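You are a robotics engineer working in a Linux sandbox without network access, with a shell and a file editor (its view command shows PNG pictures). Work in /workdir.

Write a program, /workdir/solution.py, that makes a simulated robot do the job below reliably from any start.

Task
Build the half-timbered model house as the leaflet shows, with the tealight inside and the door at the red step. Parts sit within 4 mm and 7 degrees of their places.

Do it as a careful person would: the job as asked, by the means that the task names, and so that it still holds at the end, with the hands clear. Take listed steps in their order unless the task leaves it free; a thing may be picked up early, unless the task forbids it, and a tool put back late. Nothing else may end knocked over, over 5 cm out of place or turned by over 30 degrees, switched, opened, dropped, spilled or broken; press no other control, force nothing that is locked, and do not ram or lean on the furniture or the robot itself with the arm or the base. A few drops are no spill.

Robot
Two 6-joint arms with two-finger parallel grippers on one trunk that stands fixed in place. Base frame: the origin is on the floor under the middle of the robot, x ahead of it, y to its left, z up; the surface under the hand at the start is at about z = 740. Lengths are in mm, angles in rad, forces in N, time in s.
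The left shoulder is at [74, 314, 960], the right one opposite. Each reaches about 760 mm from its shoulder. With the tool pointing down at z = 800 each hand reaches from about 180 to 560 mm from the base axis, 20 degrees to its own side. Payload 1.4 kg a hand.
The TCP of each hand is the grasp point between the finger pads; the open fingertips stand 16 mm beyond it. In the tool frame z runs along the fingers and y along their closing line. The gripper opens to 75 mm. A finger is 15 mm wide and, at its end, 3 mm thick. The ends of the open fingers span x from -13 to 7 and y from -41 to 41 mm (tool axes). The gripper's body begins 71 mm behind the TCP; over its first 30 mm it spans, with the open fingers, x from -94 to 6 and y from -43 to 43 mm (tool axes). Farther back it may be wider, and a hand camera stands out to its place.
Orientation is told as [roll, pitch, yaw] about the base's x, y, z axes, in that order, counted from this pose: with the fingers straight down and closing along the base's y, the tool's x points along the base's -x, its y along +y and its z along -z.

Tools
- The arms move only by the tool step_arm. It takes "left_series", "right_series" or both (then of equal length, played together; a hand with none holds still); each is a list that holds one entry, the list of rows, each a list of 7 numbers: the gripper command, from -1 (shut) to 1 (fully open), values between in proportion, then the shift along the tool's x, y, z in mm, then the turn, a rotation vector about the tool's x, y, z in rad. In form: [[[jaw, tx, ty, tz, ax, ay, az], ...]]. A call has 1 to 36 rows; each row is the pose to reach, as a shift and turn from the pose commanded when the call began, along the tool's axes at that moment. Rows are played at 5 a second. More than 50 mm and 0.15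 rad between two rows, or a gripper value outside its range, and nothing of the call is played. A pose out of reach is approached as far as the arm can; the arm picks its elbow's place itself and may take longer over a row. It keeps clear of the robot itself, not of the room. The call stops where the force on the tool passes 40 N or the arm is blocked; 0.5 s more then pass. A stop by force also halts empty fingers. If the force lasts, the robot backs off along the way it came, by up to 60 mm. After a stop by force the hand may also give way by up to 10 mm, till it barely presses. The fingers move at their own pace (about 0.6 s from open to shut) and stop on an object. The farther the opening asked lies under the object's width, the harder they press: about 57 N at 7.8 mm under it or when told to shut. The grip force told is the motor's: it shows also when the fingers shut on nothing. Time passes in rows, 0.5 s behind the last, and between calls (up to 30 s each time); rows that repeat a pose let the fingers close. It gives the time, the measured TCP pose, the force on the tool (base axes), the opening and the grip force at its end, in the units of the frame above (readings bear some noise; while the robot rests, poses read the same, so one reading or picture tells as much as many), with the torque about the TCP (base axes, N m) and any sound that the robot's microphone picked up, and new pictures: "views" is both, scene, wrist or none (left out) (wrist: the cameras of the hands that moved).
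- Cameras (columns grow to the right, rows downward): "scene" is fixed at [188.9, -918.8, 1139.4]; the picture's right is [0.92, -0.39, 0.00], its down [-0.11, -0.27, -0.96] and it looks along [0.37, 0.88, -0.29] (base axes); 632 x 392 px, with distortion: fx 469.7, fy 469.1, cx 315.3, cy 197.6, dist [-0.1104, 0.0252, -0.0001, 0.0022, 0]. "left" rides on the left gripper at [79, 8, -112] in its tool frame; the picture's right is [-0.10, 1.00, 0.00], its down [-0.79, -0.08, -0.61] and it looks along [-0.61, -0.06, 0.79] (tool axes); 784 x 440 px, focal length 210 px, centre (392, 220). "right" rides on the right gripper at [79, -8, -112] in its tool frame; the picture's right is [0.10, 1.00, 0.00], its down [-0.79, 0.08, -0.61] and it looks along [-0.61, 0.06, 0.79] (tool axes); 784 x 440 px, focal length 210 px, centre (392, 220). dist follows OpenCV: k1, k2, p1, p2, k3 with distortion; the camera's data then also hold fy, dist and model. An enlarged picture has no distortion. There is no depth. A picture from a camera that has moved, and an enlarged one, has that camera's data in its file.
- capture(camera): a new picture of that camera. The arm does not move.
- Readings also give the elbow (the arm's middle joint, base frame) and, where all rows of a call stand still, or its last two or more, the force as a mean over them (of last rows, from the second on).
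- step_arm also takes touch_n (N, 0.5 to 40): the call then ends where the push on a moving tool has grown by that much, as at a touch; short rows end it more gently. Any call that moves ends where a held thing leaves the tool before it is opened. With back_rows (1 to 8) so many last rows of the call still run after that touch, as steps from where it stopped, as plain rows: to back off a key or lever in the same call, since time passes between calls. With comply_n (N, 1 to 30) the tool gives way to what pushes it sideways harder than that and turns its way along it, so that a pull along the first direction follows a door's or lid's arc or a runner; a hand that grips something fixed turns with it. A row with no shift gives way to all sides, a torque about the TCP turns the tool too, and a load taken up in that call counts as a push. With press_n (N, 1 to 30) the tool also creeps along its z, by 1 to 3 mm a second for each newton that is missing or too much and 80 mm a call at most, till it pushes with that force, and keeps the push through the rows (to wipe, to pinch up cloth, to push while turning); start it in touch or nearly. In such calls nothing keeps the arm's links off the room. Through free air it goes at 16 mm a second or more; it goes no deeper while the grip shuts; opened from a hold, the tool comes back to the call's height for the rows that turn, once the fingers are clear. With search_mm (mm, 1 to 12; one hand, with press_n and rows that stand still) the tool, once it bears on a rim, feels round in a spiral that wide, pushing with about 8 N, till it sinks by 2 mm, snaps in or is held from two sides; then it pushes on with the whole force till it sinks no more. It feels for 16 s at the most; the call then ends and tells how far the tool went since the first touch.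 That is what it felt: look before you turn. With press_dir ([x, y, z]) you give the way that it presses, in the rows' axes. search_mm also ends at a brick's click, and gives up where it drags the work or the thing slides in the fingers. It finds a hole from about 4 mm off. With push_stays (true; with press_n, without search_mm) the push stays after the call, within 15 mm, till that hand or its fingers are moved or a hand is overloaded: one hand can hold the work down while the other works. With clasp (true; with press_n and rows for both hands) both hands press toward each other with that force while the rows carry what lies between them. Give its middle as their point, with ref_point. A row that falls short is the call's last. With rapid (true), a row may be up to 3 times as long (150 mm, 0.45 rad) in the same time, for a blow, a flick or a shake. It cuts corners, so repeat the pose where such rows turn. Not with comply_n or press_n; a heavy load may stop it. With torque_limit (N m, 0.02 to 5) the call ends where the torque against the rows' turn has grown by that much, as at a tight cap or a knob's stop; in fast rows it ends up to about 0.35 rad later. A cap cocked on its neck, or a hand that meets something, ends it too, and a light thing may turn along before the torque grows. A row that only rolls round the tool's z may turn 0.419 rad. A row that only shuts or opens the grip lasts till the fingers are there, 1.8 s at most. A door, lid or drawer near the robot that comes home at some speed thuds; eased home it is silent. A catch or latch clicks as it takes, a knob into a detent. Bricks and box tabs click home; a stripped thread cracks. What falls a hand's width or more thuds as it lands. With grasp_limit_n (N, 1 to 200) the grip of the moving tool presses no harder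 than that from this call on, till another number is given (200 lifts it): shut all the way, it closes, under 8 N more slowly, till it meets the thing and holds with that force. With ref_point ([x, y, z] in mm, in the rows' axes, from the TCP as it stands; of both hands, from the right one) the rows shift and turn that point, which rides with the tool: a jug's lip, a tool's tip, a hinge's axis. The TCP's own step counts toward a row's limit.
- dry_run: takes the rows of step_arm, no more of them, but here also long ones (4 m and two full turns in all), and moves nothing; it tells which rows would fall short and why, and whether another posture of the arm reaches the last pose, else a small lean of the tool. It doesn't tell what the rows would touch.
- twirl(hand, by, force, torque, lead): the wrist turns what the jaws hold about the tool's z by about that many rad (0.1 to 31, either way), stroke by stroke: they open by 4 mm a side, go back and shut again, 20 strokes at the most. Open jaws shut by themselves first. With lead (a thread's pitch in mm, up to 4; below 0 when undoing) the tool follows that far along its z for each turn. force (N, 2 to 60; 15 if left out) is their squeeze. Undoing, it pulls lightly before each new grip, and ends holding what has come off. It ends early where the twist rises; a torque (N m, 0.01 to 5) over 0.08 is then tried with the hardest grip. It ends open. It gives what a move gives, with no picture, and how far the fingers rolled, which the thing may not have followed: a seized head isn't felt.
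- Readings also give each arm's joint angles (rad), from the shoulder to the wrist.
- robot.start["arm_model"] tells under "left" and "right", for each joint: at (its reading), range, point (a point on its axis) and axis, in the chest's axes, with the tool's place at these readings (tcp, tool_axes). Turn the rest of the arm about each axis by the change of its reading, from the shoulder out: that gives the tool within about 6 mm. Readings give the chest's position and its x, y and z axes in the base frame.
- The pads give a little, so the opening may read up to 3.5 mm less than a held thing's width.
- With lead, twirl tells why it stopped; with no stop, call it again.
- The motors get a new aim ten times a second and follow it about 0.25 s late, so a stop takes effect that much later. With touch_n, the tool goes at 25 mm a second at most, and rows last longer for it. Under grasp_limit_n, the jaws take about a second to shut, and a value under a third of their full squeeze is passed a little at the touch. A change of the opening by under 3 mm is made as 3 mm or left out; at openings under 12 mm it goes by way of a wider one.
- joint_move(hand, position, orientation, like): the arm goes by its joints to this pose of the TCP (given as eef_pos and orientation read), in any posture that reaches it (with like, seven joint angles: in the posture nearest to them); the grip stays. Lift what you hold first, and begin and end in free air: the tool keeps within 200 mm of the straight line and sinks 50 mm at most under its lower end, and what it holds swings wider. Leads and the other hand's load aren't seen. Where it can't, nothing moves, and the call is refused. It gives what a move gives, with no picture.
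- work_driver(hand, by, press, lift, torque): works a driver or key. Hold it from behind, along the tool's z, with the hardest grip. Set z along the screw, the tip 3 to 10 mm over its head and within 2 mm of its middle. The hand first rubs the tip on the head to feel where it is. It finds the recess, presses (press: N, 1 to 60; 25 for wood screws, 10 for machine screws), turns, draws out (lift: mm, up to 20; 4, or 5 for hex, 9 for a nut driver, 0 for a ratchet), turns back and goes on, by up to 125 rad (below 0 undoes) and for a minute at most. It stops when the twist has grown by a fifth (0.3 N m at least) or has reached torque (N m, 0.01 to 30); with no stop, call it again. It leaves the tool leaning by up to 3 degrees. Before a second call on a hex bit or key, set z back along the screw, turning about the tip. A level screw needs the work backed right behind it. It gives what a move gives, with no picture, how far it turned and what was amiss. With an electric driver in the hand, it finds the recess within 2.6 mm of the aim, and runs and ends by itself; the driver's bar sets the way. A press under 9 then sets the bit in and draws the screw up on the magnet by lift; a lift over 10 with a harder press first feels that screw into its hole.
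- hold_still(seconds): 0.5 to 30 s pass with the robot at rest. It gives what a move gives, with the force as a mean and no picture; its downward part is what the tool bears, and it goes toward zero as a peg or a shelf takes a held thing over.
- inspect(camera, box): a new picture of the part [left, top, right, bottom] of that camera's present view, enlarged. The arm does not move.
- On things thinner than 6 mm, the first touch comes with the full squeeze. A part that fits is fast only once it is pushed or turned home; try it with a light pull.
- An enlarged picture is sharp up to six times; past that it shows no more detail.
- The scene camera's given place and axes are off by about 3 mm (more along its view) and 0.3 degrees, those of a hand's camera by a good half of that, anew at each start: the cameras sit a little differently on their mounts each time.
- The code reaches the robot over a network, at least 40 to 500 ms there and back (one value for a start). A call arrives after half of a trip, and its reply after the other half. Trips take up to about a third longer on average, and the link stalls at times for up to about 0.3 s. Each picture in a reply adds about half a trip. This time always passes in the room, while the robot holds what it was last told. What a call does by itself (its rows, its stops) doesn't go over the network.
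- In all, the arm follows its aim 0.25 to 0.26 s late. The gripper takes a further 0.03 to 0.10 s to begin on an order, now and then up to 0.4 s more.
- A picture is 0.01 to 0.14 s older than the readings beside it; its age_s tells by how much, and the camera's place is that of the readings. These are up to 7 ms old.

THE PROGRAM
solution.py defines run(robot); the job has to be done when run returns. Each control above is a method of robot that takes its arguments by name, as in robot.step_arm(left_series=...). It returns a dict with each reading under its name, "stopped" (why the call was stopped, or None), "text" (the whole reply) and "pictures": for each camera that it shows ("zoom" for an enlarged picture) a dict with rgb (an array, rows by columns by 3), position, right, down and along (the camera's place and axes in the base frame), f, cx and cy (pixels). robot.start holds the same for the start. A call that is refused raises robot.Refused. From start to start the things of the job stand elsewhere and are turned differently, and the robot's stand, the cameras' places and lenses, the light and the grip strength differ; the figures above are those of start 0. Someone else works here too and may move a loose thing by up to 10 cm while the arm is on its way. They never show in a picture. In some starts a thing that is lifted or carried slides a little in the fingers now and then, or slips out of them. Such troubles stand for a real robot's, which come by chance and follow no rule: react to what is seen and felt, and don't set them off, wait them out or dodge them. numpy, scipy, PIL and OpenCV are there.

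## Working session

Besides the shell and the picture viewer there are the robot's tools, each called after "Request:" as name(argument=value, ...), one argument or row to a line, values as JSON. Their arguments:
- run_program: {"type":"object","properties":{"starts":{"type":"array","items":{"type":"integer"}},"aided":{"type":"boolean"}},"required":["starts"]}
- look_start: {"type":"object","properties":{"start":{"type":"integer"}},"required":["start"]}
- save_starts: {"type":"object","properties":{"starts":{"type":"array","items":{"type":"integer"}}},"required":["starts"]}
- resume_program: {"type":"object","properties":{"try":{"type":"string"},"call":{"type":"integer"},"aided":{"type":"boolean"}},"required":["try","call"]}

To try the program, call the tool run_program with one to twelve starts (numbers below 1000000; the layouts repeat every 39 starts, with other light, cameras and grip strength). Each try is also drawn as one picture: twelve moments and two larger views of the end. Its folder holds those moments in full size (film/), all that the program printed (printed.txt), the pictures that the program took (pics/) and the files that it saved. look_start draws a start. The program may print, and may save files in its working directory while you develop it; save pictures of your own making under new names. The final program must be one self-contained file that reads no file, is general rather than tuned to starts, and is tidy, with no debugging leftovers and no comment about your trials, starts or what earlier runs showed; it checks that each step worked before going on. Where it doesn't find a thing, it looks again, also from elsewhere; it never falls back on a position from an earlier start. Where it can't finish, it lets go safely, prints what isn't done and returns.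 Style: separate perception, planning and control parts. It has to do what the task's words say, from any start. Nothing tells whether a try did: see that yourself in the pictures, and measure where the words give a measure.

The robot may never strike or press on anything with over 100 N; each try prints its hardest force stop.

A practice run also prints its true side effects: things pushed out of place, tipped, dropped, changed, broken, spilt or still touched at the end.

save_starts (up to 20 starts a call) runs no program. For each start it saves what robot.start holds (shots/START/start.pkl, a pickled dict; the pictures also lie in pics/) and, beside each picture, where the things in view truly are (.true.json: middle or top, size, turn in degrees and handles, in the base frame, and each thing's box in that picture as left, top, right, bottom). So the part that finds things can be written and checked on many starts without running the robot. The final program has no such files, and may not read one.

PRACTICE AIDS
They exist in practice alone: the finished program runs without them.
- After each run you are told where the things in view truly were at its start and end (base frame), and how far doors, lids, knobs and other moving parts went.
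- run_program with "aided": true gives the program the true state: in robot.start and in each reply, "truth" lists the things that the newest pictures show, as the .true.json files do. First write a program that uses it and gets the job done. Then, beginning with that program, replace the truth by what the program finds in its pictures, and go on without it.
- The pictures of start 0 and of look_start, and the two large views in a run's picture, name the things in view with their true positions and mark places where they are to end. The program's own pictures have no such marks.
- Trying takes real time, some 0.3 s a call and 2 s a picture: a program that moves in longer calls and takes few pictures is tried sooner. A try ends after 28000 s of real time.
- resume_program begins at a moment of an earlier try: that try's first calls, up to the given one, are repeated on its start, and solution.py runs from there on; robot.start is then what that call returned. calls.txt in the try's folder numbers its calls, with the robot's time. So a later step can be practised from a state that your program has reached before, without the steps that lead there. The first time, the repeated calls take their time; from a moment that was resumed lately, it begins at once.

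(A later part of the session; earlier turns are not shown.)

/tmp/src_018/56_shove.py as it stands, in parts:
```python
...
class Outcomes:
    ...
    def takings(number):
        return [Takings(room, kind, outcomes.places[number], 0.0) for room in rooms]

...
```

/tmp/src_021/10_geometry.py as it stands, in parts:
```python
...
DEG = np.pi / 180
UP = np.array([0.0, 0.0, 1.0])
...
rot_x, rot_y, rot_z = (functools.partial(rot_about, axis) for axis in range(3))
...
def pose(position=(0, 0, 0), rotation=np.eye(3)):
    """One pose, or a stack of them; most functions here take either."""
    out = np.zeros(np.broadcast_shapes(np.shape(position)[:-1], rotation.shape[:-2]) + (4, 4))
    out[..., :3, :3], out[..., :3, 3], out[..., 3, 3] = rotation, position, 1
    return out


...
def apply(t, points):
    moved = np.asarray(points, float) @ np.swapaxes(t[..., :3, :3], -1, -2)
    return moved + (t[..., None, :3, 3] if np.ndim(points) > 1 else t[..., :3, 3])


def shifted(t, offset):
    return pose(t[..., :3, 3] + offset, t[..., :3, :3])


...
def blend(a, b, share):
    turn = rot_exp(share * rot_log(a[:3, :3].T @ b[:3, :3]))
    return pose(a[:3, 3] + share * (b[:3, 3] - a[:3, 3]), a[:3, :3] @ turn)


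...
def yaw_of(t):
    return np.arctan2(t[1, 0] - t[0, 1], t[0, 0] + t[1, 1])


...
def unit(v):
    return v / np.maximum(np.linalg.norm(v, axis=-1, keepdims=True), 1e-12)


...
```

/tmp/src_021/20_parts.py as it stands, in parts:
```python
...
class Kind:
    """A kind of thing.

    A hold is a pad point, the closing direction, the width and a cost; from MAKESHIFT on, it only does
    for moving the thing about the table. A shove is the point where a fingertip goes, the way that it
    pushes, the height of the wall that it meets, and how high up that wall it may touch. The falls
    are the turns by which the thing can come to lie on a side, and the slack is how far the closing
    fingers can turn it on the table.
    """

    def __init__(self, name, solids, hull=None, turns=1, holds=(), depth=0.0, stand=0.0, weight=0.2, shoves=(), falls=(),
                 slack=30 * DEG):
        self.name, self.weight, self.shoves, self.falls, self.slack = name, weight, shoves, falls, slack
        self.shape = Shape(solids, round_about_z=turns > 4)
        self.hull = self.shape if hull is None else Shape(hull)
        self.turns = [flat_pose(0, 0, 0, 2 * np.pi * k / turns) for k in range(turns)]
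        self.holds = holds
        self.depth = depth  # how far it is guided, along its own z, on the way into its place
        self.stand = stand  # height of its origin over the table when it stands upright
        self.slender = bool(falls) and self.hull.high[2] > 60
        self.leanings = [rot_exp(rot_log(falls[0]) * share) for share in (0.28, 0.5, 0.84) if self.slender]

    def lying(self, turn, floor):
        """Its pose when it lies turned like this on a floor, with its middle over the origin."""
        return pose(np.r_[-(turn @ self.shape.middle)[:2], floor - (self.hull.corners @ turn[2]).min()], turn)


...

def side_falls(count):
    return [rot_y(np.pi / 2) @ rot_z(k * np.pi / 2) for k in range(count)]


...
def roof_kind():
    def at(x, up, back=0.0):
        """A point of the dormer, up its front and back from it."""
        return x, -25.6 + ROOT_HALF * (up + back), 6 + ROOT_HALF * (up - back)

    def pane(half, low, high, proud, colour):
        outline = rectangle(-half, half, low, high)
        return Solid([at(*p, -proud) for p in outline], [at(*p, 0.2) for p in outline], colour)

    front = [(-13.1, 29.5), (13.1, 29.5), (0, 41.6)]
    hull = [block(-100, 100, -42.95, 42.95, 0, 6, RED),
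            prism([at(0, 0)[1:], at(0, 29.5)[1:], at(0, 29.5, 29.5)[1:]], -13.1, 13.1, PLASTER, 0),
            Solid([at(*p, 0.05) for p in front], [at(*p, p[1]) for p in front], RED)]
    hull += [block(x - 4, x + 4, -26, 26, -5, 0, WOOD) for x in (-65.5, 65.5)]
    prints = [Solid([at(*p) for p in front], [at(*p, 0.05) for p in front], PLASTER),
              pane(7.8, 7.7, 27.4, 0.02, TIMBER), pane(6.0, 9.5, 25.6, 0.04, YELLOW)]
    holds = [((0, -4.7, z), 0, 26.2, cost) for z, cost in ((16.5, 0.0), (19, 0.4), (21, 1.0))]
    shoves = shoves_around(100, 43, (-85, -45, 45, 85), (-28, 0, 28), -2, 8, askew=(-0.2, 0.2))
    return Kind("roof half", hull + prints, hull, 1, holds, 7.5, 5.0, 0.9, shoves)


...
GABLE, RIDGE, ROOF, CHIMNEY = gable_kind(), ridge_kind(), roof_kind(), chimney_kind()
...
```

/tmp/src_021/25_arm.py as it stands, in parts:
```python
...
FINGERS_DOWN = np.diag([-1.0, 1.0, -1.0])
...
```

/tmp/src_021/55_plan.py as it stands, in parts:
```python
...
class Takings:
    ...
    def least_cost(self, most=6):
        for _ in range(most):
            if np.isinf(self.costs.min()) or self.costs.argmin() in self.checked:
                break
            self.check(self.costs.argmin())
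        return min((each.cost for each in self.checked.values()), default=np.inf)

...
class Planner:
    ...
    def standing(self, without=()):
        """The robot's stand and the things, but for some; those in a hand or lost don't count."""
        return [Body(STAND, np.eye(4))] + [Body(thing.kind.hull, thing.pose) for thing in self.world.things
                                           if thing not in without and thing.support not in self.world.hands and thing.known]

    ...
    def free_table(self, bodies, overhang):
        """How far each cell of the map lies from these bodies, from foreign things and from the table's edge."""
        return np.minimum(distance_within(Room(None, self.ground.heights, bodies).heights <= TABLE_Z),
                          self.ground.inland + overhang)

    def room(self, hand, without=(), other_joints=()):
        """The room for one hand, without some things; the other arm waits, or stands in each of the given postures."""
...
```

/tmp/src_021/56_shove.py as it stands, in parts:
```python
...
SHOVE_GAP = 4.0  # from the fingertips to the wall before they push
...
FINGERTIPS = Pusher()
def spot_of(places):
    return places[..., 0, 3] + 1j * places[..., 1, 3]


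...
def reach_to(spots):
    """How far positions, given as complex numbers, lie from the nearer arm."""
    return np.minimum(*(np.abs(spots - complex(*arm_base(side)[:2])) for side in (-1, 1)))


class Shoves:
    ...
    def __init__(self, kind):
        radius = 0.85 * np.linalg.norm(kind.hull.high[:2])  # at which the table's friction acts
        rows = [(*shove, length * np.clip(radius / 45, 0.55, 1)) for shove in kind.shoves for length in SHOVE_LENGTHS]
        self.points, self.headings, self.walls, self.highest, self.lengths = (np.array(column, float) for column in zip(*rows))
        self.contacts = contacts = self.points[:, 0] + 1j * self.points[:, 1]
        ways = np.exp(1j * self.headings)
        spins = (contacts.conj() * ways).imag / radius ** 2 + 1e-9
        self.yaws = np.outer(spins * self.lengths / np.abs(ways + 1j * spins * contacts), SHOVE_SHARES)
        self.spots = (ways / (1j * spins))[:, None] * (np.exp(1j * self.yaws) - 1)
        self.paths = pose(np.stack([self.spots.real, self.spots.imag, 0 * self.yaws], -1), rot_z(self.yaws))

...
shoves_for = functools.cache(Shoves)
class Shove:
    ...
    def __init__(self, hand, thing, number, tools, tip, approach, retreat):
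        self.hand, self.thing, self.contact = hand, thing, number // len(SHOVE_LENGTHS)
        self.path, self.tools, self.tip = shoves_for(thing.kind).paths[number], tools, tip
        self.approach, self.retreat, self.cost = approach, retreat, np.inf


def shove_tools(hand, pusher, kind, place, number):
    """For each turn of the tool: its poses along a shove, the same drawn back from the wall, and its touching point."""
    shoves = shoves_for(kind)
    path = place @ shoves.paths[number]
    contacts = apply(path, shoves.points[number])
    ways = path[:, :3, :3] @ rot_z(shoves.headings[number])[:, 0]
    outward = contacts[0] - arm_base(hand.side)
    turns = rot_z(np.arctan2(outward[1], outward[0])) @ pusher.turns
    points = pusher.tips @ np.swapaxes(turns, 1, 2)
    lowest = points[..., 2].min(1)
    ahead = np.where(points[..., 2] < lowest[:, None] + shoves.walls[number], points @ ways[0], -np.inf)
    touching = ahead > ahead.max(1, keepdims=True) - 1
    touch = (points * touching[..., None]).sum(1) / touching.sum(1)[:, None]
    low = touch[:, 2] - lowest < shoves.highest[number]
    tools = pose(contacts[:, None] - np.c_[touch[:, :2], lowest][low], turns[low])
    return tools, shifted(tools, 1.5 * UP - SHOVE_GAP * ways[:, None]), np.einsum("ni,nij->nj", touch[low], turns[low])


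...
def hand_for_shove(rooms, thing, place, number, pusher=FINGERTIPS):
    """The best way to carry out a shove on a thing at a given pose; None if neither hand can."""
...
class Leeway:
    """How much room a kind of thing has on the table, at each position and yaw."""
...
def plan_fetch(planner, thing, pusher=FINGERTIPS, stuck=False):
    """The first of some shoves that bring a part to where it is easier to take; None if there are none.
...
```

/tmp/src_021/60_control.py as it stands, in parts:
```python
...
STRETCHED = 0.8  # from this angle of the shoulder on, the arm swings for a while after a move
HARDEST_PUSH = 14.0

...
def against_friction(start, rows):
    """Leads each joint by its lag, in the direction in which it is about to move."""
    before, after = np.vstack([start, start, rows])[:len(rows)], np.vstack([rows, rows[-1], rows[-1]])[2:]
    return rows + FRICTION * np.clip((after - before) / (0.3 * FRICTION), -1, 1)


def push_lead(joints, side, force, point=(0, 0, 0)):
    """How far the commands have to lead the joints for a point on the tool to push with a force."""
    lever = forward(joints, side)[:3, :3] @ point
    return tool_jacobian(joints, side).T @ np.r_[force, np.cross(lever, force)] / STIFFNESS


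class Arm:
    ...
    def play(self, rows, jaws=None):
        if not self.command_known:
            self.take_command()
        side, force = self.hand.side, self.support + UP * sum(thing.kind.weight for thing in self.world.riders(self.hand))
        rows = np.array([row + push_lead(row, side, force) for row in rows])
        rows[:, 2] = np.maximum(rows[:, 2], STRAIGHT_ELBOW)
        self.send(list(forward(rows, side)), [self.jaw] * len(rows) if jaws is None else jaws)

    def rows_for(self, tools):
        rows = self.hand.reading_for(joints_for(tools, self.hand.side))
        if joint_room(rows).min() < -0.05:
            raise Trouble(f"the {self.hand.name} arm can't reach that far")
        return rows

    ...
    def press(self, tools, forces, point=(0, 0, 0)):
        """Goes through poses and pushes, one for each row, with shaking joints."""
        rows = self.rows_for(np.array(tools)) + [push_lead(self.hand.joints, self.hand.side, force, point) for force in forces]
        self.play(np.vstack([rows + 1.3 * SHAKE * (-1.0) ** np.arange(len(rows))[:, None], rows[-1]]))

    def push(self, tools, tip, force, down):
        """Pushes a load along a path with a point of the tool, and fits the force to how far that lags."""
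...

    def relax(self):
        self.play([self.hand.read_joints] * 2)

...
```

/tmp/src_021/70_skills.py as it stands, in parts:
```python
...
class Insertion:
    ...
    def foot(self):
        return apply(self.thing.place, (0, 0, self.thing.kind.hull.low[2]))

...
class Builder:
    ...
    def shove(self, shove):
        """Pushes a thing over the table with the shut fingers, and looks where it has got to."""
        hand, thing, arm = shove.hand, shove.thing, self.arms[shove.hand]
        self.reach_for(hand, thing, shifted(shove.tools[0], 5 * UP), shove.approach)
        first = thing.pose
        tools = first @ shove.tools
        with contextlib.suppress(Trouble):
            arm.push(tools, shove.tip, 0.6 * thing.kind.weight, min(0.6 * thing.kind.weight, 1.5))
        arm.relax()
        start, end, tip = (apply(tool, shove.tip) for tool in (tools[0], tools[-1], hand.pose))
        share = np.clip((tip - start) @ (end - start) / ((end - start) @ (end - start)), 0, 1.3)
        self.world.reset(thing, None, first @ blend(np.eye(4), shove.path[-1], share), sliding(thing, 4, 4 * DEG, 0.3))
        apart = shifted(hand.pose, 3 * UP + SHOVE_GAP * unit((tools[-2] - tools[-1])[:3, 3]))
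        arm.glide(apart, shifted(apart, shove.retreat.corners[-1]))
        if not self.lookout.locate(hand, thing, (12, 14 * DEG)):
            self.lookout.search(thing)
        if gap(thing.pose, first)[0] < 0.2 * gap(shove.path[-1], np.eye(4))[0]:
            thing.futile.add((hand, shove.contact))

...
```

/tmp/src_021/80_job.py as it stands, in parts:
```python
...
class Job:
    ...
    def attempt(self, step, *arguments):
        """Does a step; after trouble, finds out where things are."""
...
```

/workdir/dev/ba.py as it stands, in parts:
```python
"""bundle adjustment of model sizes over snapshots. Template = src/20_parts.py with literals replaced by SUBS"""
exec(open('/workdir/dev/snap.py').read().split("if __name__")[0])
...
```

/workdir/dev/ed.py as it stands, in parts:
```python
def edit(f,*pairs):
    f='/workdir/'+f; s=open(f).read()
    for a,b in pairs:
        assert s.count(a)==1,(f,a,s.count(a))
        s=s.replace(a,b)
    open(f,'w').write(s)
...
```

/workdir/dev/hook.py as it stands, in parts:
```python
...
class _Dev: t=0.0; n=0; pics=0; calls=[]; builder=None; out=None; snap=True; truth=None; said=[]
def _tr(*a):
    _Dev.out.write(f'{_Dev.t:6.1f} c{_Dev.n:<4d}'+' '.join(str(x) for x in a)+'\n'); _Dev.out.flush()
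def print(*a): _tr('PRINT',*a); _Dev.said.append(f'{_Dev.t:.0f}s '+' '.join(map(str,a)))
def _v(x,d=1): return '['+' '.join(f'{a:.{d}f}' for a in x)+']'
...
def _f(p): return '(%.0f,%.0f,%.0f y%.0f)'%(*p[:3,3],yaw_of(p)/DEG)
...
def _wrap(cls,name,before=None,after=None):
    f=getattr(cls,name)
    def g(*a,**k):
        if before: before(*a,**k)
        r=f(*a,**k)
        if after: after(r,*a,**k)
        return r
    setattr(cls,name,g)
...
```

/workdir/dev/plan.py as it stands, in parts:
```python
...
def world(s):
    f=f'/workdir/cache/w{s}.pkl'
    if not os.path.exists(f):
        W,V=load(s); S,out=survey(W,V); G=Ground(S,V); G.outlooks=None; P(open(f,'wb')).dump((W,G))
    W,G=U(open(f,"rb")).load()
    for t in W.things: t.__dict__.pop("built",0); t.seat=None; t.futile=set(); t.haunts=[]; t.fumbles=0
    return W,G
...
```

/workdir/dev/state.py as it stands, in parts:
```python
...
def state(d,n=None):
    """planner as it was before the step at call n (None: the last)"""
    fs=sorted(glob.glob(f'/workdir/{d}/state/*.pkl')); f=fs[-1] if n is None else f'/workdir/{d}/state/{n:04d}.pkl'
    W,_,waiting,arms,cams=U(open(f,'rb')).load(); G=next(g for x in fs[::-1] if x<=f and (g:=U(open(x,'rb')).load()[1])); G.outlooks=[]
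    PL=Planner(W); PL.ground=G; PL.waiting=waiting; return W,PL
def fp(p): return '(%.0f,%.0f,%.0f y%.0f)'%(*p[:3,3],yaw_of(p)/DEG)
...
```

```bash
cd /workdir && cat > /tmp/e1.py <<'E'
exec(open('dev/ed.py').read())
edit('src/20_parts.py',
('''pushes, the height of the wall that it meets, and how high up that wall it may touch. The falls
    are the turns by which the thing can come to lie on a side, and the slack is how far the closing
    fingers can turn it on the table.
''','''pushes, the height of the wall that it meets, and how high up that wall it may touch; with no wall,
    it presses on the top and drags. The falls are the turns by which the thing can come to lie on a
    side, and the slack is how far the closing fingers can turn it on the table.
'''),
('''def side_falls(count):''','''def drags_from(points, turns=(-90, -60, -30, 0, 30, 60, 90)):
    """Drags from points on a top, and from those opposite, away from the middle."""
    return [((s * x, s * y, z), np.arctan2(s * y, s * x) + turn * DEG, 0, np.inf) for x, y, z in points for s in (-1, 1) for turn in turns]


def side_falls(count):'''),
('''(-85, -45, 45, 85), (-28, 0, 28), -2, 8, askew=(-0.2, 0.2))''','''(-85, -45, 0, 45, 85), (-28, 0, 28), -2, 8) + drags_from([(62, 0, 6)])'''),
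)
edit('src/56_shove.py',
('''        radius = 0.85 * np.linalg.norm(kind.hull.high[:2])  # at which the table's friction acts
''','''        foot = kind.hull.corners[kind.hull.corners[:, 2] < kind.hull.low[2] + 0.1]
        radius = 0.85 * np.linalg.norm(foot[:, :2], axis=1).max()  # at which the table's friction acts
'''),
('''        self.approach, self.retreat, self.cost = approach, retreat, np.inf
''','''        self.approach, self.retreat, self.cost = approach, retreat, np.inf
        self.drags = not shoves_for(thing.kind).walls[number]
'''),
('''points[..., 2] < lowest[:, None] + shoves.walls[number]''','''points[..., 2] <= lowest[:, None] + shoves.walls[number]'''),
)
edit('src/60_control.py',
('''HARDEST_PUSH = 14.0''','''HARDEST_PUSH, DRAG_PRESS = 14.0, 4.0'''),
('''    def relax(self):''','''    def drag(self, tools, tip):
        """Presses a point of the tool on a thing and draws it along a path, steadily so that it doesn't slip."""
        self.press([blend(self.hand.pose, tools[0], share) for share in (0.3, 0.6, 0.9, 1, 1, 1)],
                   np.outer([0, 0.2, 0.4, 0.6, 0.8, 1], -DRAG_PRESS * UP), tip)
        path = self.rows_for(np.array([blend(a, b, share) for a, b in zip(tools, tools[1:]) for share in (0.5, 1)]))
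        force = DRAG_PRESS * (0.5 * unit((tools[-1] - tools[0])[:3, 3] * (1, 1, 0)) - UP)
        rows = against_friction(path[0], path) + [push_lead(row, self.hand.side, force, tip) for row in path]
        self.play(np.vstack([rows, rows[-1]]))

    def relax(self):'''))
edit('src/70_skills.py',
('''            arm.push(tools, shove.tip, 0.6 * thing.kind.weight, min(0.6 * thing.kind.weight, 1.5))
''','''            if shove.drags:
                arm.drag(tools, shove.tip)
            else:
                arm.push(tools, shove.tip, 0.6 * thing.kind.weight, min(0.6 * thing.kind.weight, 1.5))
'''),
('''        apart = shifted(hand.pose, 3 * UP + SHOVE_GAP * unit((tools[-2] - tools[-1])[:3, 3]))
''','''        apart = shifted(hand.pose, 6 * UP if shove.drags else 3 * UP + SHOVE_GAP * unit((tools[-2] - tools[-1])[:3, 3]))
'''))
E
python /tmp/e1.py; cat > dev/drags.py <<'E'
def _build(j):
    global DRAG_PRESS
    roofs=sorted([t for t in j.world.things if t.kind is ROOF and t.known],key=lambda t:-reach_to(spot_of(t.pose)))
    for t,presses in ((roofs[0],(4,7,2.5)),):
        for DRAG_PRESS in presses:
            rooms=[j.planner.room(h,[t]) for h in j.world.hands]; S=shoves_for(ROOF); lee=Leeway(j.planner.free_table(j.planner.standing([t]),0),ROOF)
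            opts=[]
            for n in np.flatnonzero(S.walls==0)[::2]:
                pl=t.pose@S.paths[n]
                if lee.at(spot_of(pl),np.array([yaw_of(p) for p in pl]))[2:].min()>3: opts.append((reach_to(spot_of(pl[-1])),n))
            for _,n in sorted(opts):
                if sh:=hand_for_shove(rooms,t,t.pose,n):
                    _tr('PRESS',DRAG_PRESS); j.attempt(j.carry_out,sh); _Dev.said.append(f'N{DRAG_PRESS} {_f(t.pose)} meant {_f(_Dev.meant)}'); break
Job.build=_build
Job.finish=lambda j:None
_wrap(Arm,'drag',after=lambda r,a,tools,tip:_tr('  drag miss',_v(apply(a.hand.pose,tip)-apply(tools[-1],tip)),'F',_Dev.calls[-1]['reply'][a.hand.name+'_force'],tools[0][:3,:3].round(2).tolist()))
E
./build.sh dev/hook.py dev/drags.py; cat > /tmp/t42.py <<'E'
exec(open('/workdir/dev/state.py').read())
for d,n in (('149',769),('127',684),('150',758),('135',609)):
    fs=sorted(int(f[-8:-4]) for f in glob.glob(f'runs/021_start{d}/state/*.pkl')); n=max(k for k in fs if k<=n)
    W,PL=state('runs/021_start'+d,n)
    t=max([t for t in W.things if t.kind is ROOF and not t.built],key=lambda t:reach_to(spot_of(t.pose)))
    txt=d+fp(t.pose)
    for _ in range(6):
        t0=time.time(); sh=plan_fetch(PL,t,stuck=True) if min(x.least_cost() for x in PL.takings(t))>5 else None
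        if not sh: break
        t.place=t.pose@sh.path[-1]; txt+=f' -{"drag" if sh.drags else "push"} lean {np.arccos(-sh.tools[0][2,2])/DEG:.0f}-> {fp(t.pose)} {time.time()-t0:.0f}s'
    print(txt,min(x.least_cost() for x in PL.takings(t)))
E
python /tmp/t42.py
```

```text
149(730,251,745 y-170) -drag lean 30-> (693,199,745 y-141) 1s 1.5626268482060783
127(774,184,745 y38) -drag lean 40-> (710,191,745 y9) 5s -drag lean 20-> (672,139,745 y38) 5s 1.4324240807266095
150(746,323,745 y28) -drag lean 30-> (726,262,745 y57) 3s 2.196445849261531
135(759,459,745 y13) -drag lean 40-> (677,440,745 y13) 7s -drag lean 20-> (678,393,745 y50) 5s 1.7686740670174685
```

Request:
run_program(
  starts=[149,127,150,135],
)

```text
start 149: the program ran to its end; ended at 86 s after 50 calls; force stops 0; side effects: none; picture: runs/022_start149/film.png
truly, at the start (base frame, mm): house plinth middle [574.0, -99.0, 754.0], turned -88.0 degrees; electric tealight middle [761.0, -45.0, 756.0], turned 86.0 degrees; corner post middle [437.0, 398.0, 803.0], turned -5.0 degrees; corner post middle [489.0, 394.0, 803.0], turned -95.0 degrees; corner post middle [540.0, 389.0, 803.0], turned -5.0 degrees; corner post middle [432.0, 346.0, 803.0], turned -95.0 degrees; wall post middle [484.0, 342.0, 797.0], turned -5.0 degrees; wall post middle [536.0, 338.0, 797.0], turned -95.0 degrees; door panel middle [457.0, 197.0, 783.0], turned -84.0 degrees; window panel middle [469.0, 89.0, 783.0], turned -84.0 degrees; plaster panel middle [503.0, 202.0, 783.0], turned -84.0 degrees; plaster panel middle [515.0, 94.0, 783.0], turned -84.0 degrees; brick panel middle [549.0, 207.0, 783.0], turned -84.0 degrees; brick panel middle [560.0, 99.0, 783.0], turned -84.0 degrees;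 timber frame middle [380.0, -74.0, 747.0], turned -84.0 degrees; house gable middle [720.0, -488.0, 777.0], turned 13.0 degrees
truly, at the end (base frame, mm): house plinth middle [574.0, -99.0, 754.0], turned -88.0 degrees; electric tealight middle [761.0, -45.0, 756.0], turned 86.0 degrees; corner post middle [437.0, 398.0, 803.0], turned -5.0 degrees; corner post middle [489.0, 394.0, 803.0], turned -95.0 degrees; corner post middle [540.0, 389.0, 803.0], turned -5.0 degrees; corner post middle [432.0, 346.0, 803.0], turned -95.0 degrees; wall post middle [484.0, 342.0, 797.0], turned -5.0 degrees; wall post middle [536.0, 338.0, 797.0], turned -95.0 degrees; door panel middle [457.0, 197.0, 783.0], turned -84.0 degrees; window panel middle [469.0, 89.0, 783.0], turned -84.0 degrees; plaster panel middle [503.0, 202.0, 783.0], turned -84.0 degrees; plaster panel middle [515.0, 94.0, 783.0], turned -84.0 degrees; brick panel middle [549.0, 207.0, 783.0], turned -84.0 degrees; brick panel middle [560.0, 99.0, 783.0], turned -84.0 degrees; timber frame middle [380.0, -74.0, 747.0], turned -84.0 degrees; house gable middle [720.0, -488.0, 777.0], turned 13.0 degrees
built 0 t 86 pics 13 cpu 13 N4 (721,247,745 y-169) meant (696,239,745 y-170) | N7 (708,245,745 y-169) meant (682,240,745 y-169) | N2.5 (697,242,745 y-168) meant (668,237,745 y-169)

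start 127: the program ran to its end; ended at 80 s after 50 calls; force stops 0; side effects: none; picture: runs/022_start127/film.png
truly, at the start (base frame, mm): house plinth middle [456.0, -92.0, 754.0], turned -95.0 degrees; electric tealight middle [578.0, 175.0, 756.0], turned 9.0 degrees; corner post middle [374.0, 419.0, 803.0], turned -34.0 degrees; corner post middle [417.0, 390.0, 803.0], turned -124.0 degrees; corner post middle [460.0, 360.0, 803.0], turned -34.0 degrees; corner post middle [344.0, 376.0, 803.0], turned -124.0 degrees; wall post middle [387.0, 346.0, 797.0], turned -34.0 degrees; wall post middle [431.0, 317.0, 797.0], turned -124.0 degrees; door panel middle [350.0, 201.0, 783.0], turned -85.0 degrees; window panel middle [358.0, 93.0, 783.0], turned -85.0 degrees; plaster panel middle [395.0, 204.0, 783.0], turned -85.0 degrees; plaster panel middle [404.0, 97.0, 783.0], turned -85.0 degrees; brick panel middle [441.0, 208.0, 783.0], turned -85.0 degrees; brick panel middle [450.0, 100.0, 783.0], turned -85.0 degrees; timber frame middle [261.0, -276.0, 747.0], turned 130.0 degrees; house gable middle [481.0, -445.0, 777.0], turned -88.0 degrees
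truly, at the end (base frame, mm): house plinth middle [456.0, -92.0, 754.0], turned -95.0 degrees; electric tealight middle [578.0, 175.0, 756.0], turned 9.0 degrees; corner post middle [374.0, 419.0, 803.0], turned -34.0 degrees; corner post middle [417.0, 390.0, 803.0], turned -124.0 degrees; corner post middle [460.0, 360.0, 803.0], turned -34.0 degrees; corner post middle [344.0, 376.0, 803.0], turned -124.0 degrees; wall post middle [387.0, 346.0, 797.0], turned -34.0 degrees; wall post middle [431.0, 317.0, 797.0], turned -124.0 degrees; door panel middle [350.0, 201.0, 783.0], turned -85.0 degrees; window panel middle [358.0, 93.0, 783.0], turned -85.0 degrees; plaster panel middle [395.0, 204.0, 783.0], turned -85.0 degrees; plaster panel middle [404.0, 97.0, 783.0], turned -85.0 degrees; brick panel middle [441.0, 208.0, 783.0], turned -85.0 degrees; brick panel middle [450.0, 100.0, 783.0], turned -85.0 degrees; timber frame middle [261.0, -276.0, 747.0], turned 130.0 degrees; house gable middle [481.0, -445.0, 777.0], turned -88.0 degrees
built 0 t 80 pics 13 cpu 13 N4 (757,179,745 y34) meant (742,180,745 y24) | N7 (751,180,745 y34) meant (727,180,745 y21) | N2.5 (744,180,745 y32) meant (720,182,745 y20)

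start 150: the program ran to its end; ended at 83 s after 53 calls; force stops 0; side effects: none; picture: runs/022_start150/film.png
truly, at the start (base frame, mm): house plinth middle [493.0, 10.0, 754.0], turned -97.0 degrees; electric tealight middle [647.0, 20.0, 756.0], turned 61.0 degrees; corner post middle [373.0, 447.0, 803.0], turned 21.0 degrees; corner post middle [421.0, 466.0, 803.0], turned -69.0 degrees; corner post middle [470.0, 485.0, 803.0], turned 21.0 degrees; corner post middle [391.0, 399.0, 803.0], turned -69.0 degrees; wall post middle [440.0, 418.0, 797.0], turned 21.0 degrees; wall post middle [488.0, 436.0, 797.0], turned -69.0 degrees; door panel middle [415.0, 297.0, 783.0], turned -90.0 degrees; window panel middle [416.0, 189.0, 783.0], turned -90.0 degrees; plaster panel middle [461.0, 297.0, 783.0], turned -90.0 degrees; plaster panel middle [462.0, 189.0, 783.0], turned -90.0 degrees; brick panel middle [507.0, 298.0, 783.0], turned -90.0 degrees; brick panel middle [508.0, 190.0, 783.0], turned -90.0 degrees; timber frame middle [464.0, -249.0, 747.0], turned -88.0 degrees; house gable middle [446.0, -426.0, 777.0], turned -95.0 degrees
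truly, at the end (base frame, mm): house plinth middle [493.0, 10.0, 754.0], turned -97.0 degrees; electric tealight middle [647.0, 20.0, 756.0], turned 61.0 degrees; corner post middle [373.0, 447.0, 803.0], turned 21.0 degrees; corner post middle [421.0, 466.0, 803.0], turned -69.0 degrees; corner post middle [470.0, 485.0, 803.0], turned 21.0 degrees; corner post middle [391.0, 399.0, 803.0], turned -69.0 degrees; wall post middle [440.0, 418.0, 797.0], turned 21.0 degrees; wall post middle [488.0, 436.0, 797.0], turned -69.0 degrees; door panel middle [415.0, 297.0, 783.0], turned -90.0 degrees; window panel middle [416.0, 189.0, 783.0], turned -90.0 degrees; plaster panel middle [461.0, 297.0, 783.0], turned -90.0 degrees; plaster panel middle [462.0, 189.0, 783.0], turned -90.0 degrees; brick panel middle [507.0, 298.0, 783.0], turned -90.0 degrees; brick panel middle [508.0, 190.0, 783.0], turned -90.0 degrees; timber frame middle [464.0, -249.0, 747.0], turned -88.0 degrees; house gable middle [446.0, -426.0, 777.0], turned -95.0 degrees
built 0 t 83 pics 13 cpu 13 N4 (718,297,745 y26) meant (722,293,745 y27) | N7 (682,279,745 y26) meant (682,279,745 y26) | N2.5 (655,265,745 y26) meant (646,262,745 y26)

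start 135: the program ran to its end; ended at 84 s after 47 calls; force stops 0; side effects: none; picture: runs/022_start135/film.png
truly, at the start (base frame, mm): house plinth middle [470.0, 110.0, 754.0], turned -90.0 degrees; electric tealight middle [605.0, 379.0, 756.0], turned -160.0 degrees; corner post middle [333.0, 560.0, 803.0], turned 8.0 degrees; corner post middle [384.0, 567.0, 803.0], turned -82.0 degrees; corner post middle [436.0, 574.0, 803.0], turned 8.0 degrees; corner post middle [340.0, 508.0, 803.0], turned -82.0 degrees; wall post middle [391.0, 515.0, 797.0], turned 8.0 degrees; wall post middle [443.0, 522.0, 797.0], turned -82.0 degrees; door panel middle [428.0, 407.0, 783.0], turned -84.0 degrees; window panel middle [441.0, 299.0, 783.0], turned -84.0 degrees; plaster panel middle [474.0, 412.0, 783.0], turned -84.0 degrees; plaster panel middle [486.0, 304.0, 783.0], turned -84.0 degrees; brick panel middle [520.0, 417.0, 783.0], turned -84.0 degrees; brick panel middle [532.0, 309.0, 783.0], turned -84.0 degrees; timber frame middle [318.0, -203.0, 747.0], turned 174.0 degrees; house gable middle [494.0, -371.0, 777.0], turned 120.0 degrees
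truly, at the end (base frame, mm): house plinth middle [470.0, 110.0, 754.0], turned -90.0 degrees; electric tealight middle [605.0, 379.0, 756.0], turned -160.0 degrees; corner post middle [333.0, 560.0, 803.0], turned 8.0 degrees; corner post middle [384.0, 567.0, 803.0], turned -82.0 degrees; corner post middle [436.0, 574.0, 803.0], turned 8.0 degrees; corner post middle [340.0, 508.0, 803.0], turned -82.0 degrees; wall post middle [391.0, 515.0, 797.0], turned 8.0 degrees; wall post middle [443.0, 522.0, 797.0], turned -82.0 degrees; door panel middle [428.0, 407.0, 783.0], turned -84.0 degrees; window panel middle [441.0, 299.0, 783.0], turned -84.0 degrees; plaster panel middle [474.0, 412.0, 783.0], turned -84.0 degrees; plaster panel middle [486.0, 304.0, 783.0], turned -84.0 degrees; brick panel middle [520.0, 417.0, 783.0], turned -84.0 degrees; brick panel middle [532.0, 309.0, 783.0], turned -84.0 degrees; timber frame middle [318.0, -203.0, 747.0], turned 174.0 degrees; house gable middle [494.0, -371.0, 777.0], turned 120.0 degrees
built 0 t 84 pics 15 cpu 14 26s roof half isn't where it was. | N4 (795,376,745 y11) meant (731,440,745 y12) | N7 (792,375,745 y12) meant (756,368,745 y11) | N2.5 (778,384,745 y9) meant (765,388,745 y-2)
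```

```bash
cd /workdir; for s in 149 127 150 135; do echo == $s; grep -E "PRESS|SHOVE|drag miss|push|PRINT|FOUND" runs/022_start$s/trace.txt | cut -c13-190; done
```

```text
== 149
PRESS 4
SHOVE roof half left (735,246,745 y-170) -> (696,239,745 y-170) lean 35
  push [-0.0 -0.0 -4.0] miss [-1.2 1.2 -1.0] [0 0 0] F [-1.1, 1.1, 6.1]
  drag miss [-5.2 -0.2 -4.1] F [3.5, 0.5, 2.9] [[-0.54, -0.72, 0.43], [-0.83, 0.4, -0.39], [0.11, -0.57, -0.81]]
SHOVED (721,247,745 y-169) off [26 8] 1
PRESS 7
SHOVE roof half left (721,247,745 y-169) -> (682,240,745 y-169) lean 35
  push [-0.0 -0.0 -7.0] miss [-3.8 0.9 -2.6] [0 1 -0] F [-1.4, 0.3, 7.0]
  drag miss [-10.9 -2.1 -6.3] F [2.9, 2.1, 4.7] [[-0.55, -0.72, 0.43], [-0.83, 0.4, -0.39], [0.11, -0.57, -0.81]]
SHOVED (708,245,745 y-169) off [25 5] 0
PRESS 2.5
SHOVE roof half left (708,245,745 y-169) -> (668,237,745 y-169) lean 36
  push [-0.0 -0.0 -2.5] miss [-2.8 0.8 -1.3] [0 1 -0] F [-7.8, 0.0, 1.7]
  drag miss [-3.0 -0.5 -3.4] F [5.7, 1.3, 1.5] [[-0.86, 0.28, 0.43], [0.1, 0.91, -0.39], [-0.5, -0.3, -0.81]]
SHOVED (697,242,745 y-168) off [29 6] 1
== 127
PRESS 4
SHOVE roof half left (773,181,745 y38) -> (742,180,745 y24) lean 40
  push [-0.0 -0.0 -4.0] miss [-3.9 0.7 -4.8] [0 1 -0] F [-2.9, 0.6, 2.9]
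  drag miss [-2.7 3.1 -3.6] F [3.9, -2.0, 2.9] [[0.23, 0.75, 0.62], [0.97, -0.18, -0.15], [-0.0, 0.64, -0.77]]
SHOVED (757,179,745 y34) off [15 -2] 10
PRESS 7
SHOVE roof half left (757,179,745 y34) -> (727,180,745 y21) lean 40
  push [-0.0 -0.0 -7.0] miss [-6.8 -0.2 -7.3] [0 1 -0] F [-2.4, 0.8, 8.0]
  drag miss [-9.8 3.5 -8.5] F [2.6, -1.1, 6.4] [[0.23, 0.74, 0.62], [0.97, -0.18, -0.15], [0.0, 0.64, -0.77]]
SHOVED (751,180,745 y34) off [24 0] 13
PRESS 2.5
SHOVE roof half left (751,180,745 y34) -> (720,182,745 y20) lean 40
  push [-0.0 -0.0 -2.5] miss [-3.6 1.9 -5.2] [0 1 -0] F [-3.6, 1.4, 2.0]
  drag miss [-2.3 1.0 -3.2] F [3.5, -1.0, 0.9] [[0.23, 0.74, 0.62], [0.97, -0.18, -0.15], [-0.0, 0.64, -0.77]]
SHOVED (744,180,745 y32) off [24 -2] 12
== 150
PRESS 4
SHOVE roof half left (757,311,745 y27) -> (722,293,745 y27) lean 30
  push [-0.0 -0.0 -4.0] miss [-3.0 -0.5 -2.8] [-0 1 -0] F [2.0, 0.1, 5.0]
  drag miss [-2.2 0.4 -1.9] F [4.4, 0.3, 3.2] [[0.02, 0.87, 0.5], [1.0, -0.02, -0.01], [-0.0, 0.5, -0.87]]
SHOVED (718,297,745 y26) off [-4 3] -0
PRESS 7
SHOVE roof half left (718,297,745 y26) -> (682,279,745 y26) lean 20
  push [-0.0 -0.0 -7.0] miss [-6.4 -0.3 -4.5] [-0 1 -0] F [-0.5, -0.4, 7.0]
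  drag miss [-6.7 -0.1 -3.3] F [4.7, 2.4, 5.8] [[0.05, 0.94, 0.34], [1.0, -0.05, -0.02], [0.0, 0.34, -0.94]]
SHOVED (682,279,745 y26) off [0 0] 0
PRESS 2.5
SHOVE roof half left (682,279,745 y26) -> (646,262,745 y26) lean 20
  push [-0.0 -0.0 -2.5] miss [-0.7 -0.1 -0.5] [-0 0 -0] F [1.8, 0.9, 4.4]
  drag miss [1.7 1.0 1.3] F [3.4, 1.2, 1.8] [[-0.4, -0.85, 0.34], [-0.91, 0.41, -0.03], [-0.12, -0.32, -0.94]]
SHOVED (655,265,745 y26) off [9 3] 0
== 135
PRESS 4
SHOVE roof half left (770,448,745 y12) -> (731,440,745 y12) lean 40
PRINT Setback: the roof half isn't where it was.
FOUND roof half (795,376,745 y11) up [0.0 0.0 1.0]
PRESS 7
SHOVE roof half left (795,376,745 y11) -> (756,368,745 y11) lean 40
  push [-0.0 -0.0 -7.0] miss [-6.7 -0.6 -7.1] [-0 2 -0] F [-0.1, -0.4, 7.8]
  drag miss [-16.6 -1.7 -17.1] F [2.4, 0.5, 6.8] [[-0.1, 0.76, 0.64], [1.0, 0.08, 0.06], [0.0, 0.64, -0.77]]
FOUND roof half (792,375,745 y12) up [0.0 0.0 1.0]
SHOVED (792,375,745 y12) off [36 7] 0
PRESS 2.5
SHOVE roof half left (792,375,745 y12) -> (765,388,745 y-2) lean 40
  push [-0.0 -0.0 -2.5] miss [-3.9 -0.1 -4.7] [-0 1 0] F [-3.7, -0.7, 2.4]
  drag miss [-0.5 -0.9 -2.0] F [7.0, 0.1, 0.5] [[-0.1, 0.76, 0.64], [1.0, 0.07, 0.06], [0.0, 0.64, -0.77]]
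SHOVED (778,384,745 y9) off [14 -4] 11
```

```bash
cd /workdir && cat > dev/drags.py <<'E'
def _build(j):
    global DRAG_PRESS
    roofs=sorted([t for t in j.world.things if t.kind is ROOF and t.known],key=lambda t:reach_to(spot_of(t.pose)))
    t=roofs[0]; S=shoves_for(ROOF); home=spot_of(t.pose)
    for lean,roll,DRAG_PRESS in ((40,0,4),(40,90,4),(20,90,4),(20,0,4),(30,90,4),(40,0,2),(10,90,4),(50,0,4)):
        FINGERTIPS.turns=np.array([rot_y(-lean*DEG)@rot_z(r*DEG)@FINGERS_DOWN for r in {roll,-roll}])
        rooms=[j.planner.room(h,[t]) for h in j.world.hands]; lee=Leeway(j.planner.free_table(j.planner.standing([t]),0),ROOF)
        opts=[]
        for n in np.flatnonzero(S.walls==0)[::2]:
            pl=t.pose@S.paths[n]
            if lee.at(spot_of(pl),np.array([yaw_of(p) for p in pl]))[2:].min()>3: opts.append((reach_to(spot_of(pl[-1]))*.3+abs(spot_of(pl[-1])-home),n))
        for _,n in sorted(opts):
            if sh:=hand_for_shove(rooms,t,t.pose,n):
                c=S.points[n]; a=apply(t.pose,c); _tr('PRESS',lean,roll,DRAG_PRESS); j.attempt(j.carry_out,sh)
                _Dev.said.append(f'{lean}/{roll}/{DRAG_PRESS}:{np.linalg.norm(apply(t.pose,c)-a):.0f}'); break
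Job.build=_build
Job.finish=lambda j:None
_wrap(Arm,'drag',after=lambda r,a,tools,tip:_tr('  drag miss',_v(apply(a.hand.pose,tip)-apply(tools[-1],tip)),'F',_Dev.calls[-1]['reply'][a.hand.name+'_force']))
E
./build.sh dev/hook.py dev/drags.py; cp src/20_parts.py /tmp/20_keep.py; sed -i 's/ + drags_from(\[(62, 0, 6)\])//' src/20_parts.py; python /tmp/t42.py; cp /tmp/20_keep.py src/20_parts.py
```

```text
149(730,251,745 y-170) -push lean 46-> (723,291,745 y-170) 1s -push lean 54-> (699,337,745 y-135) 1s 2.5017596610632036
127(774,184,745 y38) -push lean 51-> (767,195,745 y21) 5s -push lean 51-> (763,248,745 y-13) 4s -push lean 55-> (744,165,745 y-13) 2s -push lean 30-> (743,152,745 y3) 1s -push lean 54-> (738,237,745 y3) 1s -push lean 30-> (739,250,745 y-13) 1s inf
150(746,323,745 y28) -push lean 51-> (706,398,745 y28) 0s -push lean 20-> (702,411,745 y11) 3s -push lean 51-> (703,386,745 y-5) 0s -push lean 40-> (695,301,745 y-5) 3s -push lean 44-> (684,353,745 y30) 3s -push lean 10-> (705,334,745 y65) 3s 1.429719693872029
135(759,459,745 y13) inf
```

Request:
run_program(
  starts=[135,150,127],
)

```text
start 135: the program ran to its end; ended at 213 s after 113 calls; force stops 0; side effects: none; picture: runs/023_start135/film.png
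truly, at the start (base frame, mm): house plinth middle [470.0, 110.0, 754.0], turned -90.0 degrees; electric tealight middle [605.0, 379.0, 756.0], turned -160.0 degrees; corner post middle [333.0, 560.0, 803.0], turned 8.0 degrees; corner post middle [384.0, 567.0, 803.0], turned -82.0 degrees; corner post middle [436.0, 574.0, 803.0], turned 8.0 degrees; corner post middle [340.0, 508.0, 803.0], turned -82.0 degrees; wall post middle [391.0, 515.0, 797.0], turned 8.0 degrees; wall post middle [443.0, 522.0, 797.0], turned -82.0 degrees; door panel middle [428.0, 407.0, 783.0], turned -84.0 degrees; window panel middle [441.0, 299.0, 783.0], turned -84.0 degrees; plaster panel middle [474.0, 412.0, 783.0], turned -84.0 degrees; plaster panel middle [486.0, 304.0, 783.0], turned -84.0 degrees; brick panel middle [520.0, 417.0, 783.0], turned -84.0 degrees; brick panel middle [532.0, 309.0, 783.0], turned -84.0 degrees; timber frame middle [318.0, -203.0, 747.0], turned 174.0 degrees; house gable middle [494.0, -371.0, 777.0], turned 120.0 degrees
truly, at the end (base frame, mm): house plinth middle [470.0, 110.0, 754.0], turned -90.0 degrees; electric tealight middle [605.0, 379.0, 756.0], turned -160.0 degrees; corner post middle [333.0, 560.0, 803.0], turned 8.0 degrees; corner post middle [384.0, 567.0, 803.0], turned -82.0 degrees; corner post middle [436.0, 574.0, 803.0], turned 8.0 degrees; corner post middle [340.0, 508.0, 803.0], turned -82.0 degrees; wall post middle [391.0, 515.0, 797.0], turned 8.0 degrees; wall post middle [443.0, 522.0, 797.0], turned -82.0 degrees; door panel middle [428.0, 407.0, 783.0], turned -84.0 degrees; window panel middle [441.0, 299.0, 783.0], turned -84.0 degrees; plaster panel middle [474.0, 412.0, 783.0], turned -84.0 degrees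; plaster panel middle [486.0, 304.0, 783.0], turned -84.0 degrees; brick panel middle [520.0, 417.0, 783.0], turned -84.0 degrees; brick panel middle [532.0, 309.0, 783.0], turned -84.0 degrees; timber frame middle [318.0, -203.0, 747.0], turned 174.0 degrees; house gable middle [494.0, -371.0, 777.0], turned 120.0 degrees
built 0 t 213 pics 28 cpu 20 40/0/4:18 | 40/90/4:25 | 20/90/4:12 | 20/0/4:24 | 30/90/4:11 | 40/0/2:10 | 10/90/4:25 | 50/0/4:14

start 150: the program ran to its end; ended at 160 s after 98 calls; force stops 0; side effects: none; picture: runs/023_start150/film.png
truly, at the start (base frame, mm): house plinth middle [493.0, 10.0, 754.0], turned -97.0 degrees; electric tealight middle [647.0, 20.0, 756.0], turned 61.0 degrees; corner post middle [373.0, 447.0, 803.0], turned 21.0 degrees; corner post middle [421.0, 466.0, 803.0], turned -69.0 degrees; corner post middle [470.0, 485.0, 803.0], turned 21.0 degrees; corner post middle [391.0, 399.0, 803.0], turned -69.0 degrees; wall post middle [440.0, 418.0, 797.0], turned 21.0 degrees; wall post middle [488.0, 436.0, 797.0], turned -69.0 degrees; door panel middle [415.0, 297.0, 783.0], turned -90.0 degrees; window panel middle [416.0, 189.0, 783.0], turned -90.0 degrees; plaster panel middle [461.0, 297.0, 783.0], turned -90.0 degrees; plaster panel middle [462.0, 189.0, 783.0], turned -90.0 degrees; brick panel middle [507.0, 298.0, 783.0], turned -90.0 degrees; brick panel middle [508.0, 190.0, 783.0], turned -90.0 degrees; timber frame middle [464.0, -249.0, 747.0], turned -88.0 degrees; house gable middle [446.0, -426.0, 777.0], turned -95.0 degrees
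truly, at the end (base frame, mm): house plinth middle [493.0, 10.0, 754.0], turned -97.0 degrees; electric tealight middle [647.0, 20.0, 756.0], turned 61.0 degrees; corner post middle [373.0, 447.0, 803.0], turned 21.0 degrees; corner post middle [421.0, 466.0, 803.0], turned -69.0 degrees; corner post middle [470.0, 485.0, 803.0], turned 21.0 degrees; corner post middle [391.0, 399.0, 803.0], turned -69.0 degrees; wall post middle [440.0, 418.0, 797.0], turned 21.0 degrees; wall post middle [488.0, 436.0, 797.0], turned -69.0 degrees; door panel middle [415.0, 297.0, 783.0], turned -90.0 degrees; window panel middle [416.0, 189.0, 783.0], turned -90.0 degrees; plaster panel middle [461.0, 297.0, 783.0], turned -90.0 degrees; plaster panel middle [462.0, 189.0, 783.0], turned -90.0 degrees; brick panel middle [507.0, 298.0, 783.0], turned -90.0 degrees; brick panel middle [508.0, 190.0, 783.0], turned -90.0 degrees; timber frame middle [464.0, -249.0, 747.0], turned -88.0 degrees; house gable middle [446.0, -426.0, 777.0], turned -95.0 degrees
built 0 t 160 pics 25 cpu 20 40/0/4:39 | 40/90/4:35 | 20/90/4:40 | 20/0/4:36 | 30/90/4:44 | 40/0/2:21 | 10/90/4:39

start 127: the program ran to its end; ended at 173 s after 98 calls; force stops 0; side effects: none; picture: runs/023_start127/film.png
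truly, at the start (base frame, mm): house plinth middle [456.0, -92.0, 754.0], turned -95.0 degrees; electric tealight middle [578.0, 175.0, 756.0], turned 9.0 degrees; corner post middle [374.0, 419.0, 803.0], turned -34.0 degrees; corner post middle [417.0, 390.0, 803.0], turned -124.0 degrees; corner post middle [460.0, 360.0, 803.0], turned -34.0 degrees; corner post middle [344.0, 376.0, 803.0], turned -124.0 degrees; wall post middle [387.0, 346.0, 797.0], turned -34.0 degrees; wall post middle [431.0, 317.0, 797.0], turned -124.0 degrees; door panel middle [350.0, 201.0, 783.0], turned -85.0 degrees; window panel middle [358.0, 93.0, 783.0], turned -85.0 degrees; plaster panel middle [395.0, 204.0, 783.0], turned -85.0 degrees; plaster panel middle [404.0, 97.0, 783.0], turned -85.0 degrees; brick panel middle [441.0, 208.0, 783.0], turned -85.0 degrees; brick panel middle [450.0, 100.0, 783.0], turned -85.0 degrees; timber frame middle [261.0, -276.0, 747.0], turned 130.0 degrees; house gable middle [481.0, -445.0, 777.0], turned -88.0 degrees
truly, at the end (base frame, mm): house plinth middle [456.0, -92.0, 754.0], turned -95.0 degrees; electric tealight middle [578.0, 175.0, 756.0], turned 9.0 degrees; corner post middle [374.0, 419.0, 803.0], turned -34.0 degrees; corner post middle [417.0, 390.0, 803.0], turned -124.0 degrees; corner post middle [460.0, 360.0, 803.0], turned -34.0 degrees; corner post middle [344.0, 376.0, 803.0], turned -124.0 degrees; wall post middle [387.0, 346.0, 797.0], turned -34.0 degrees; wall post middle [431.0, 317.0, 797.0], turned -124.0 degrees; door panel middle [350.0, 201.0, 783.0], turned -85.0 degrees; window panel middle [358.0, 93.0, 783.0], turned -85.0 degrees; plaster panel middle [395.0, 204.0, 783.0], turned -85.0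 degrees; plaster panel middle [404.0, 97.0, 783.0], turned -85.0 degrees; brick panel middle [441.0, 208.0, 783.0], turned -85.0 degrees; brick panel middle [450.0, 100.0, 783.0], turned -85.0 degrees; timber frame middle [261.0, -276.0, 747.0], turned 130.0 degrees; house gable middle [481.0, -445.0, 777.0], turned -88.0 degrees
built 0 t 173 pics 28 cpu 19 40/0/4:29 | 40/90/4:22 | 20/90/4:16 | 20/0/4:21 | 30/90/4:11 | 40/0/2:13 | 10/90/4:20 | 50/0/4:5
```

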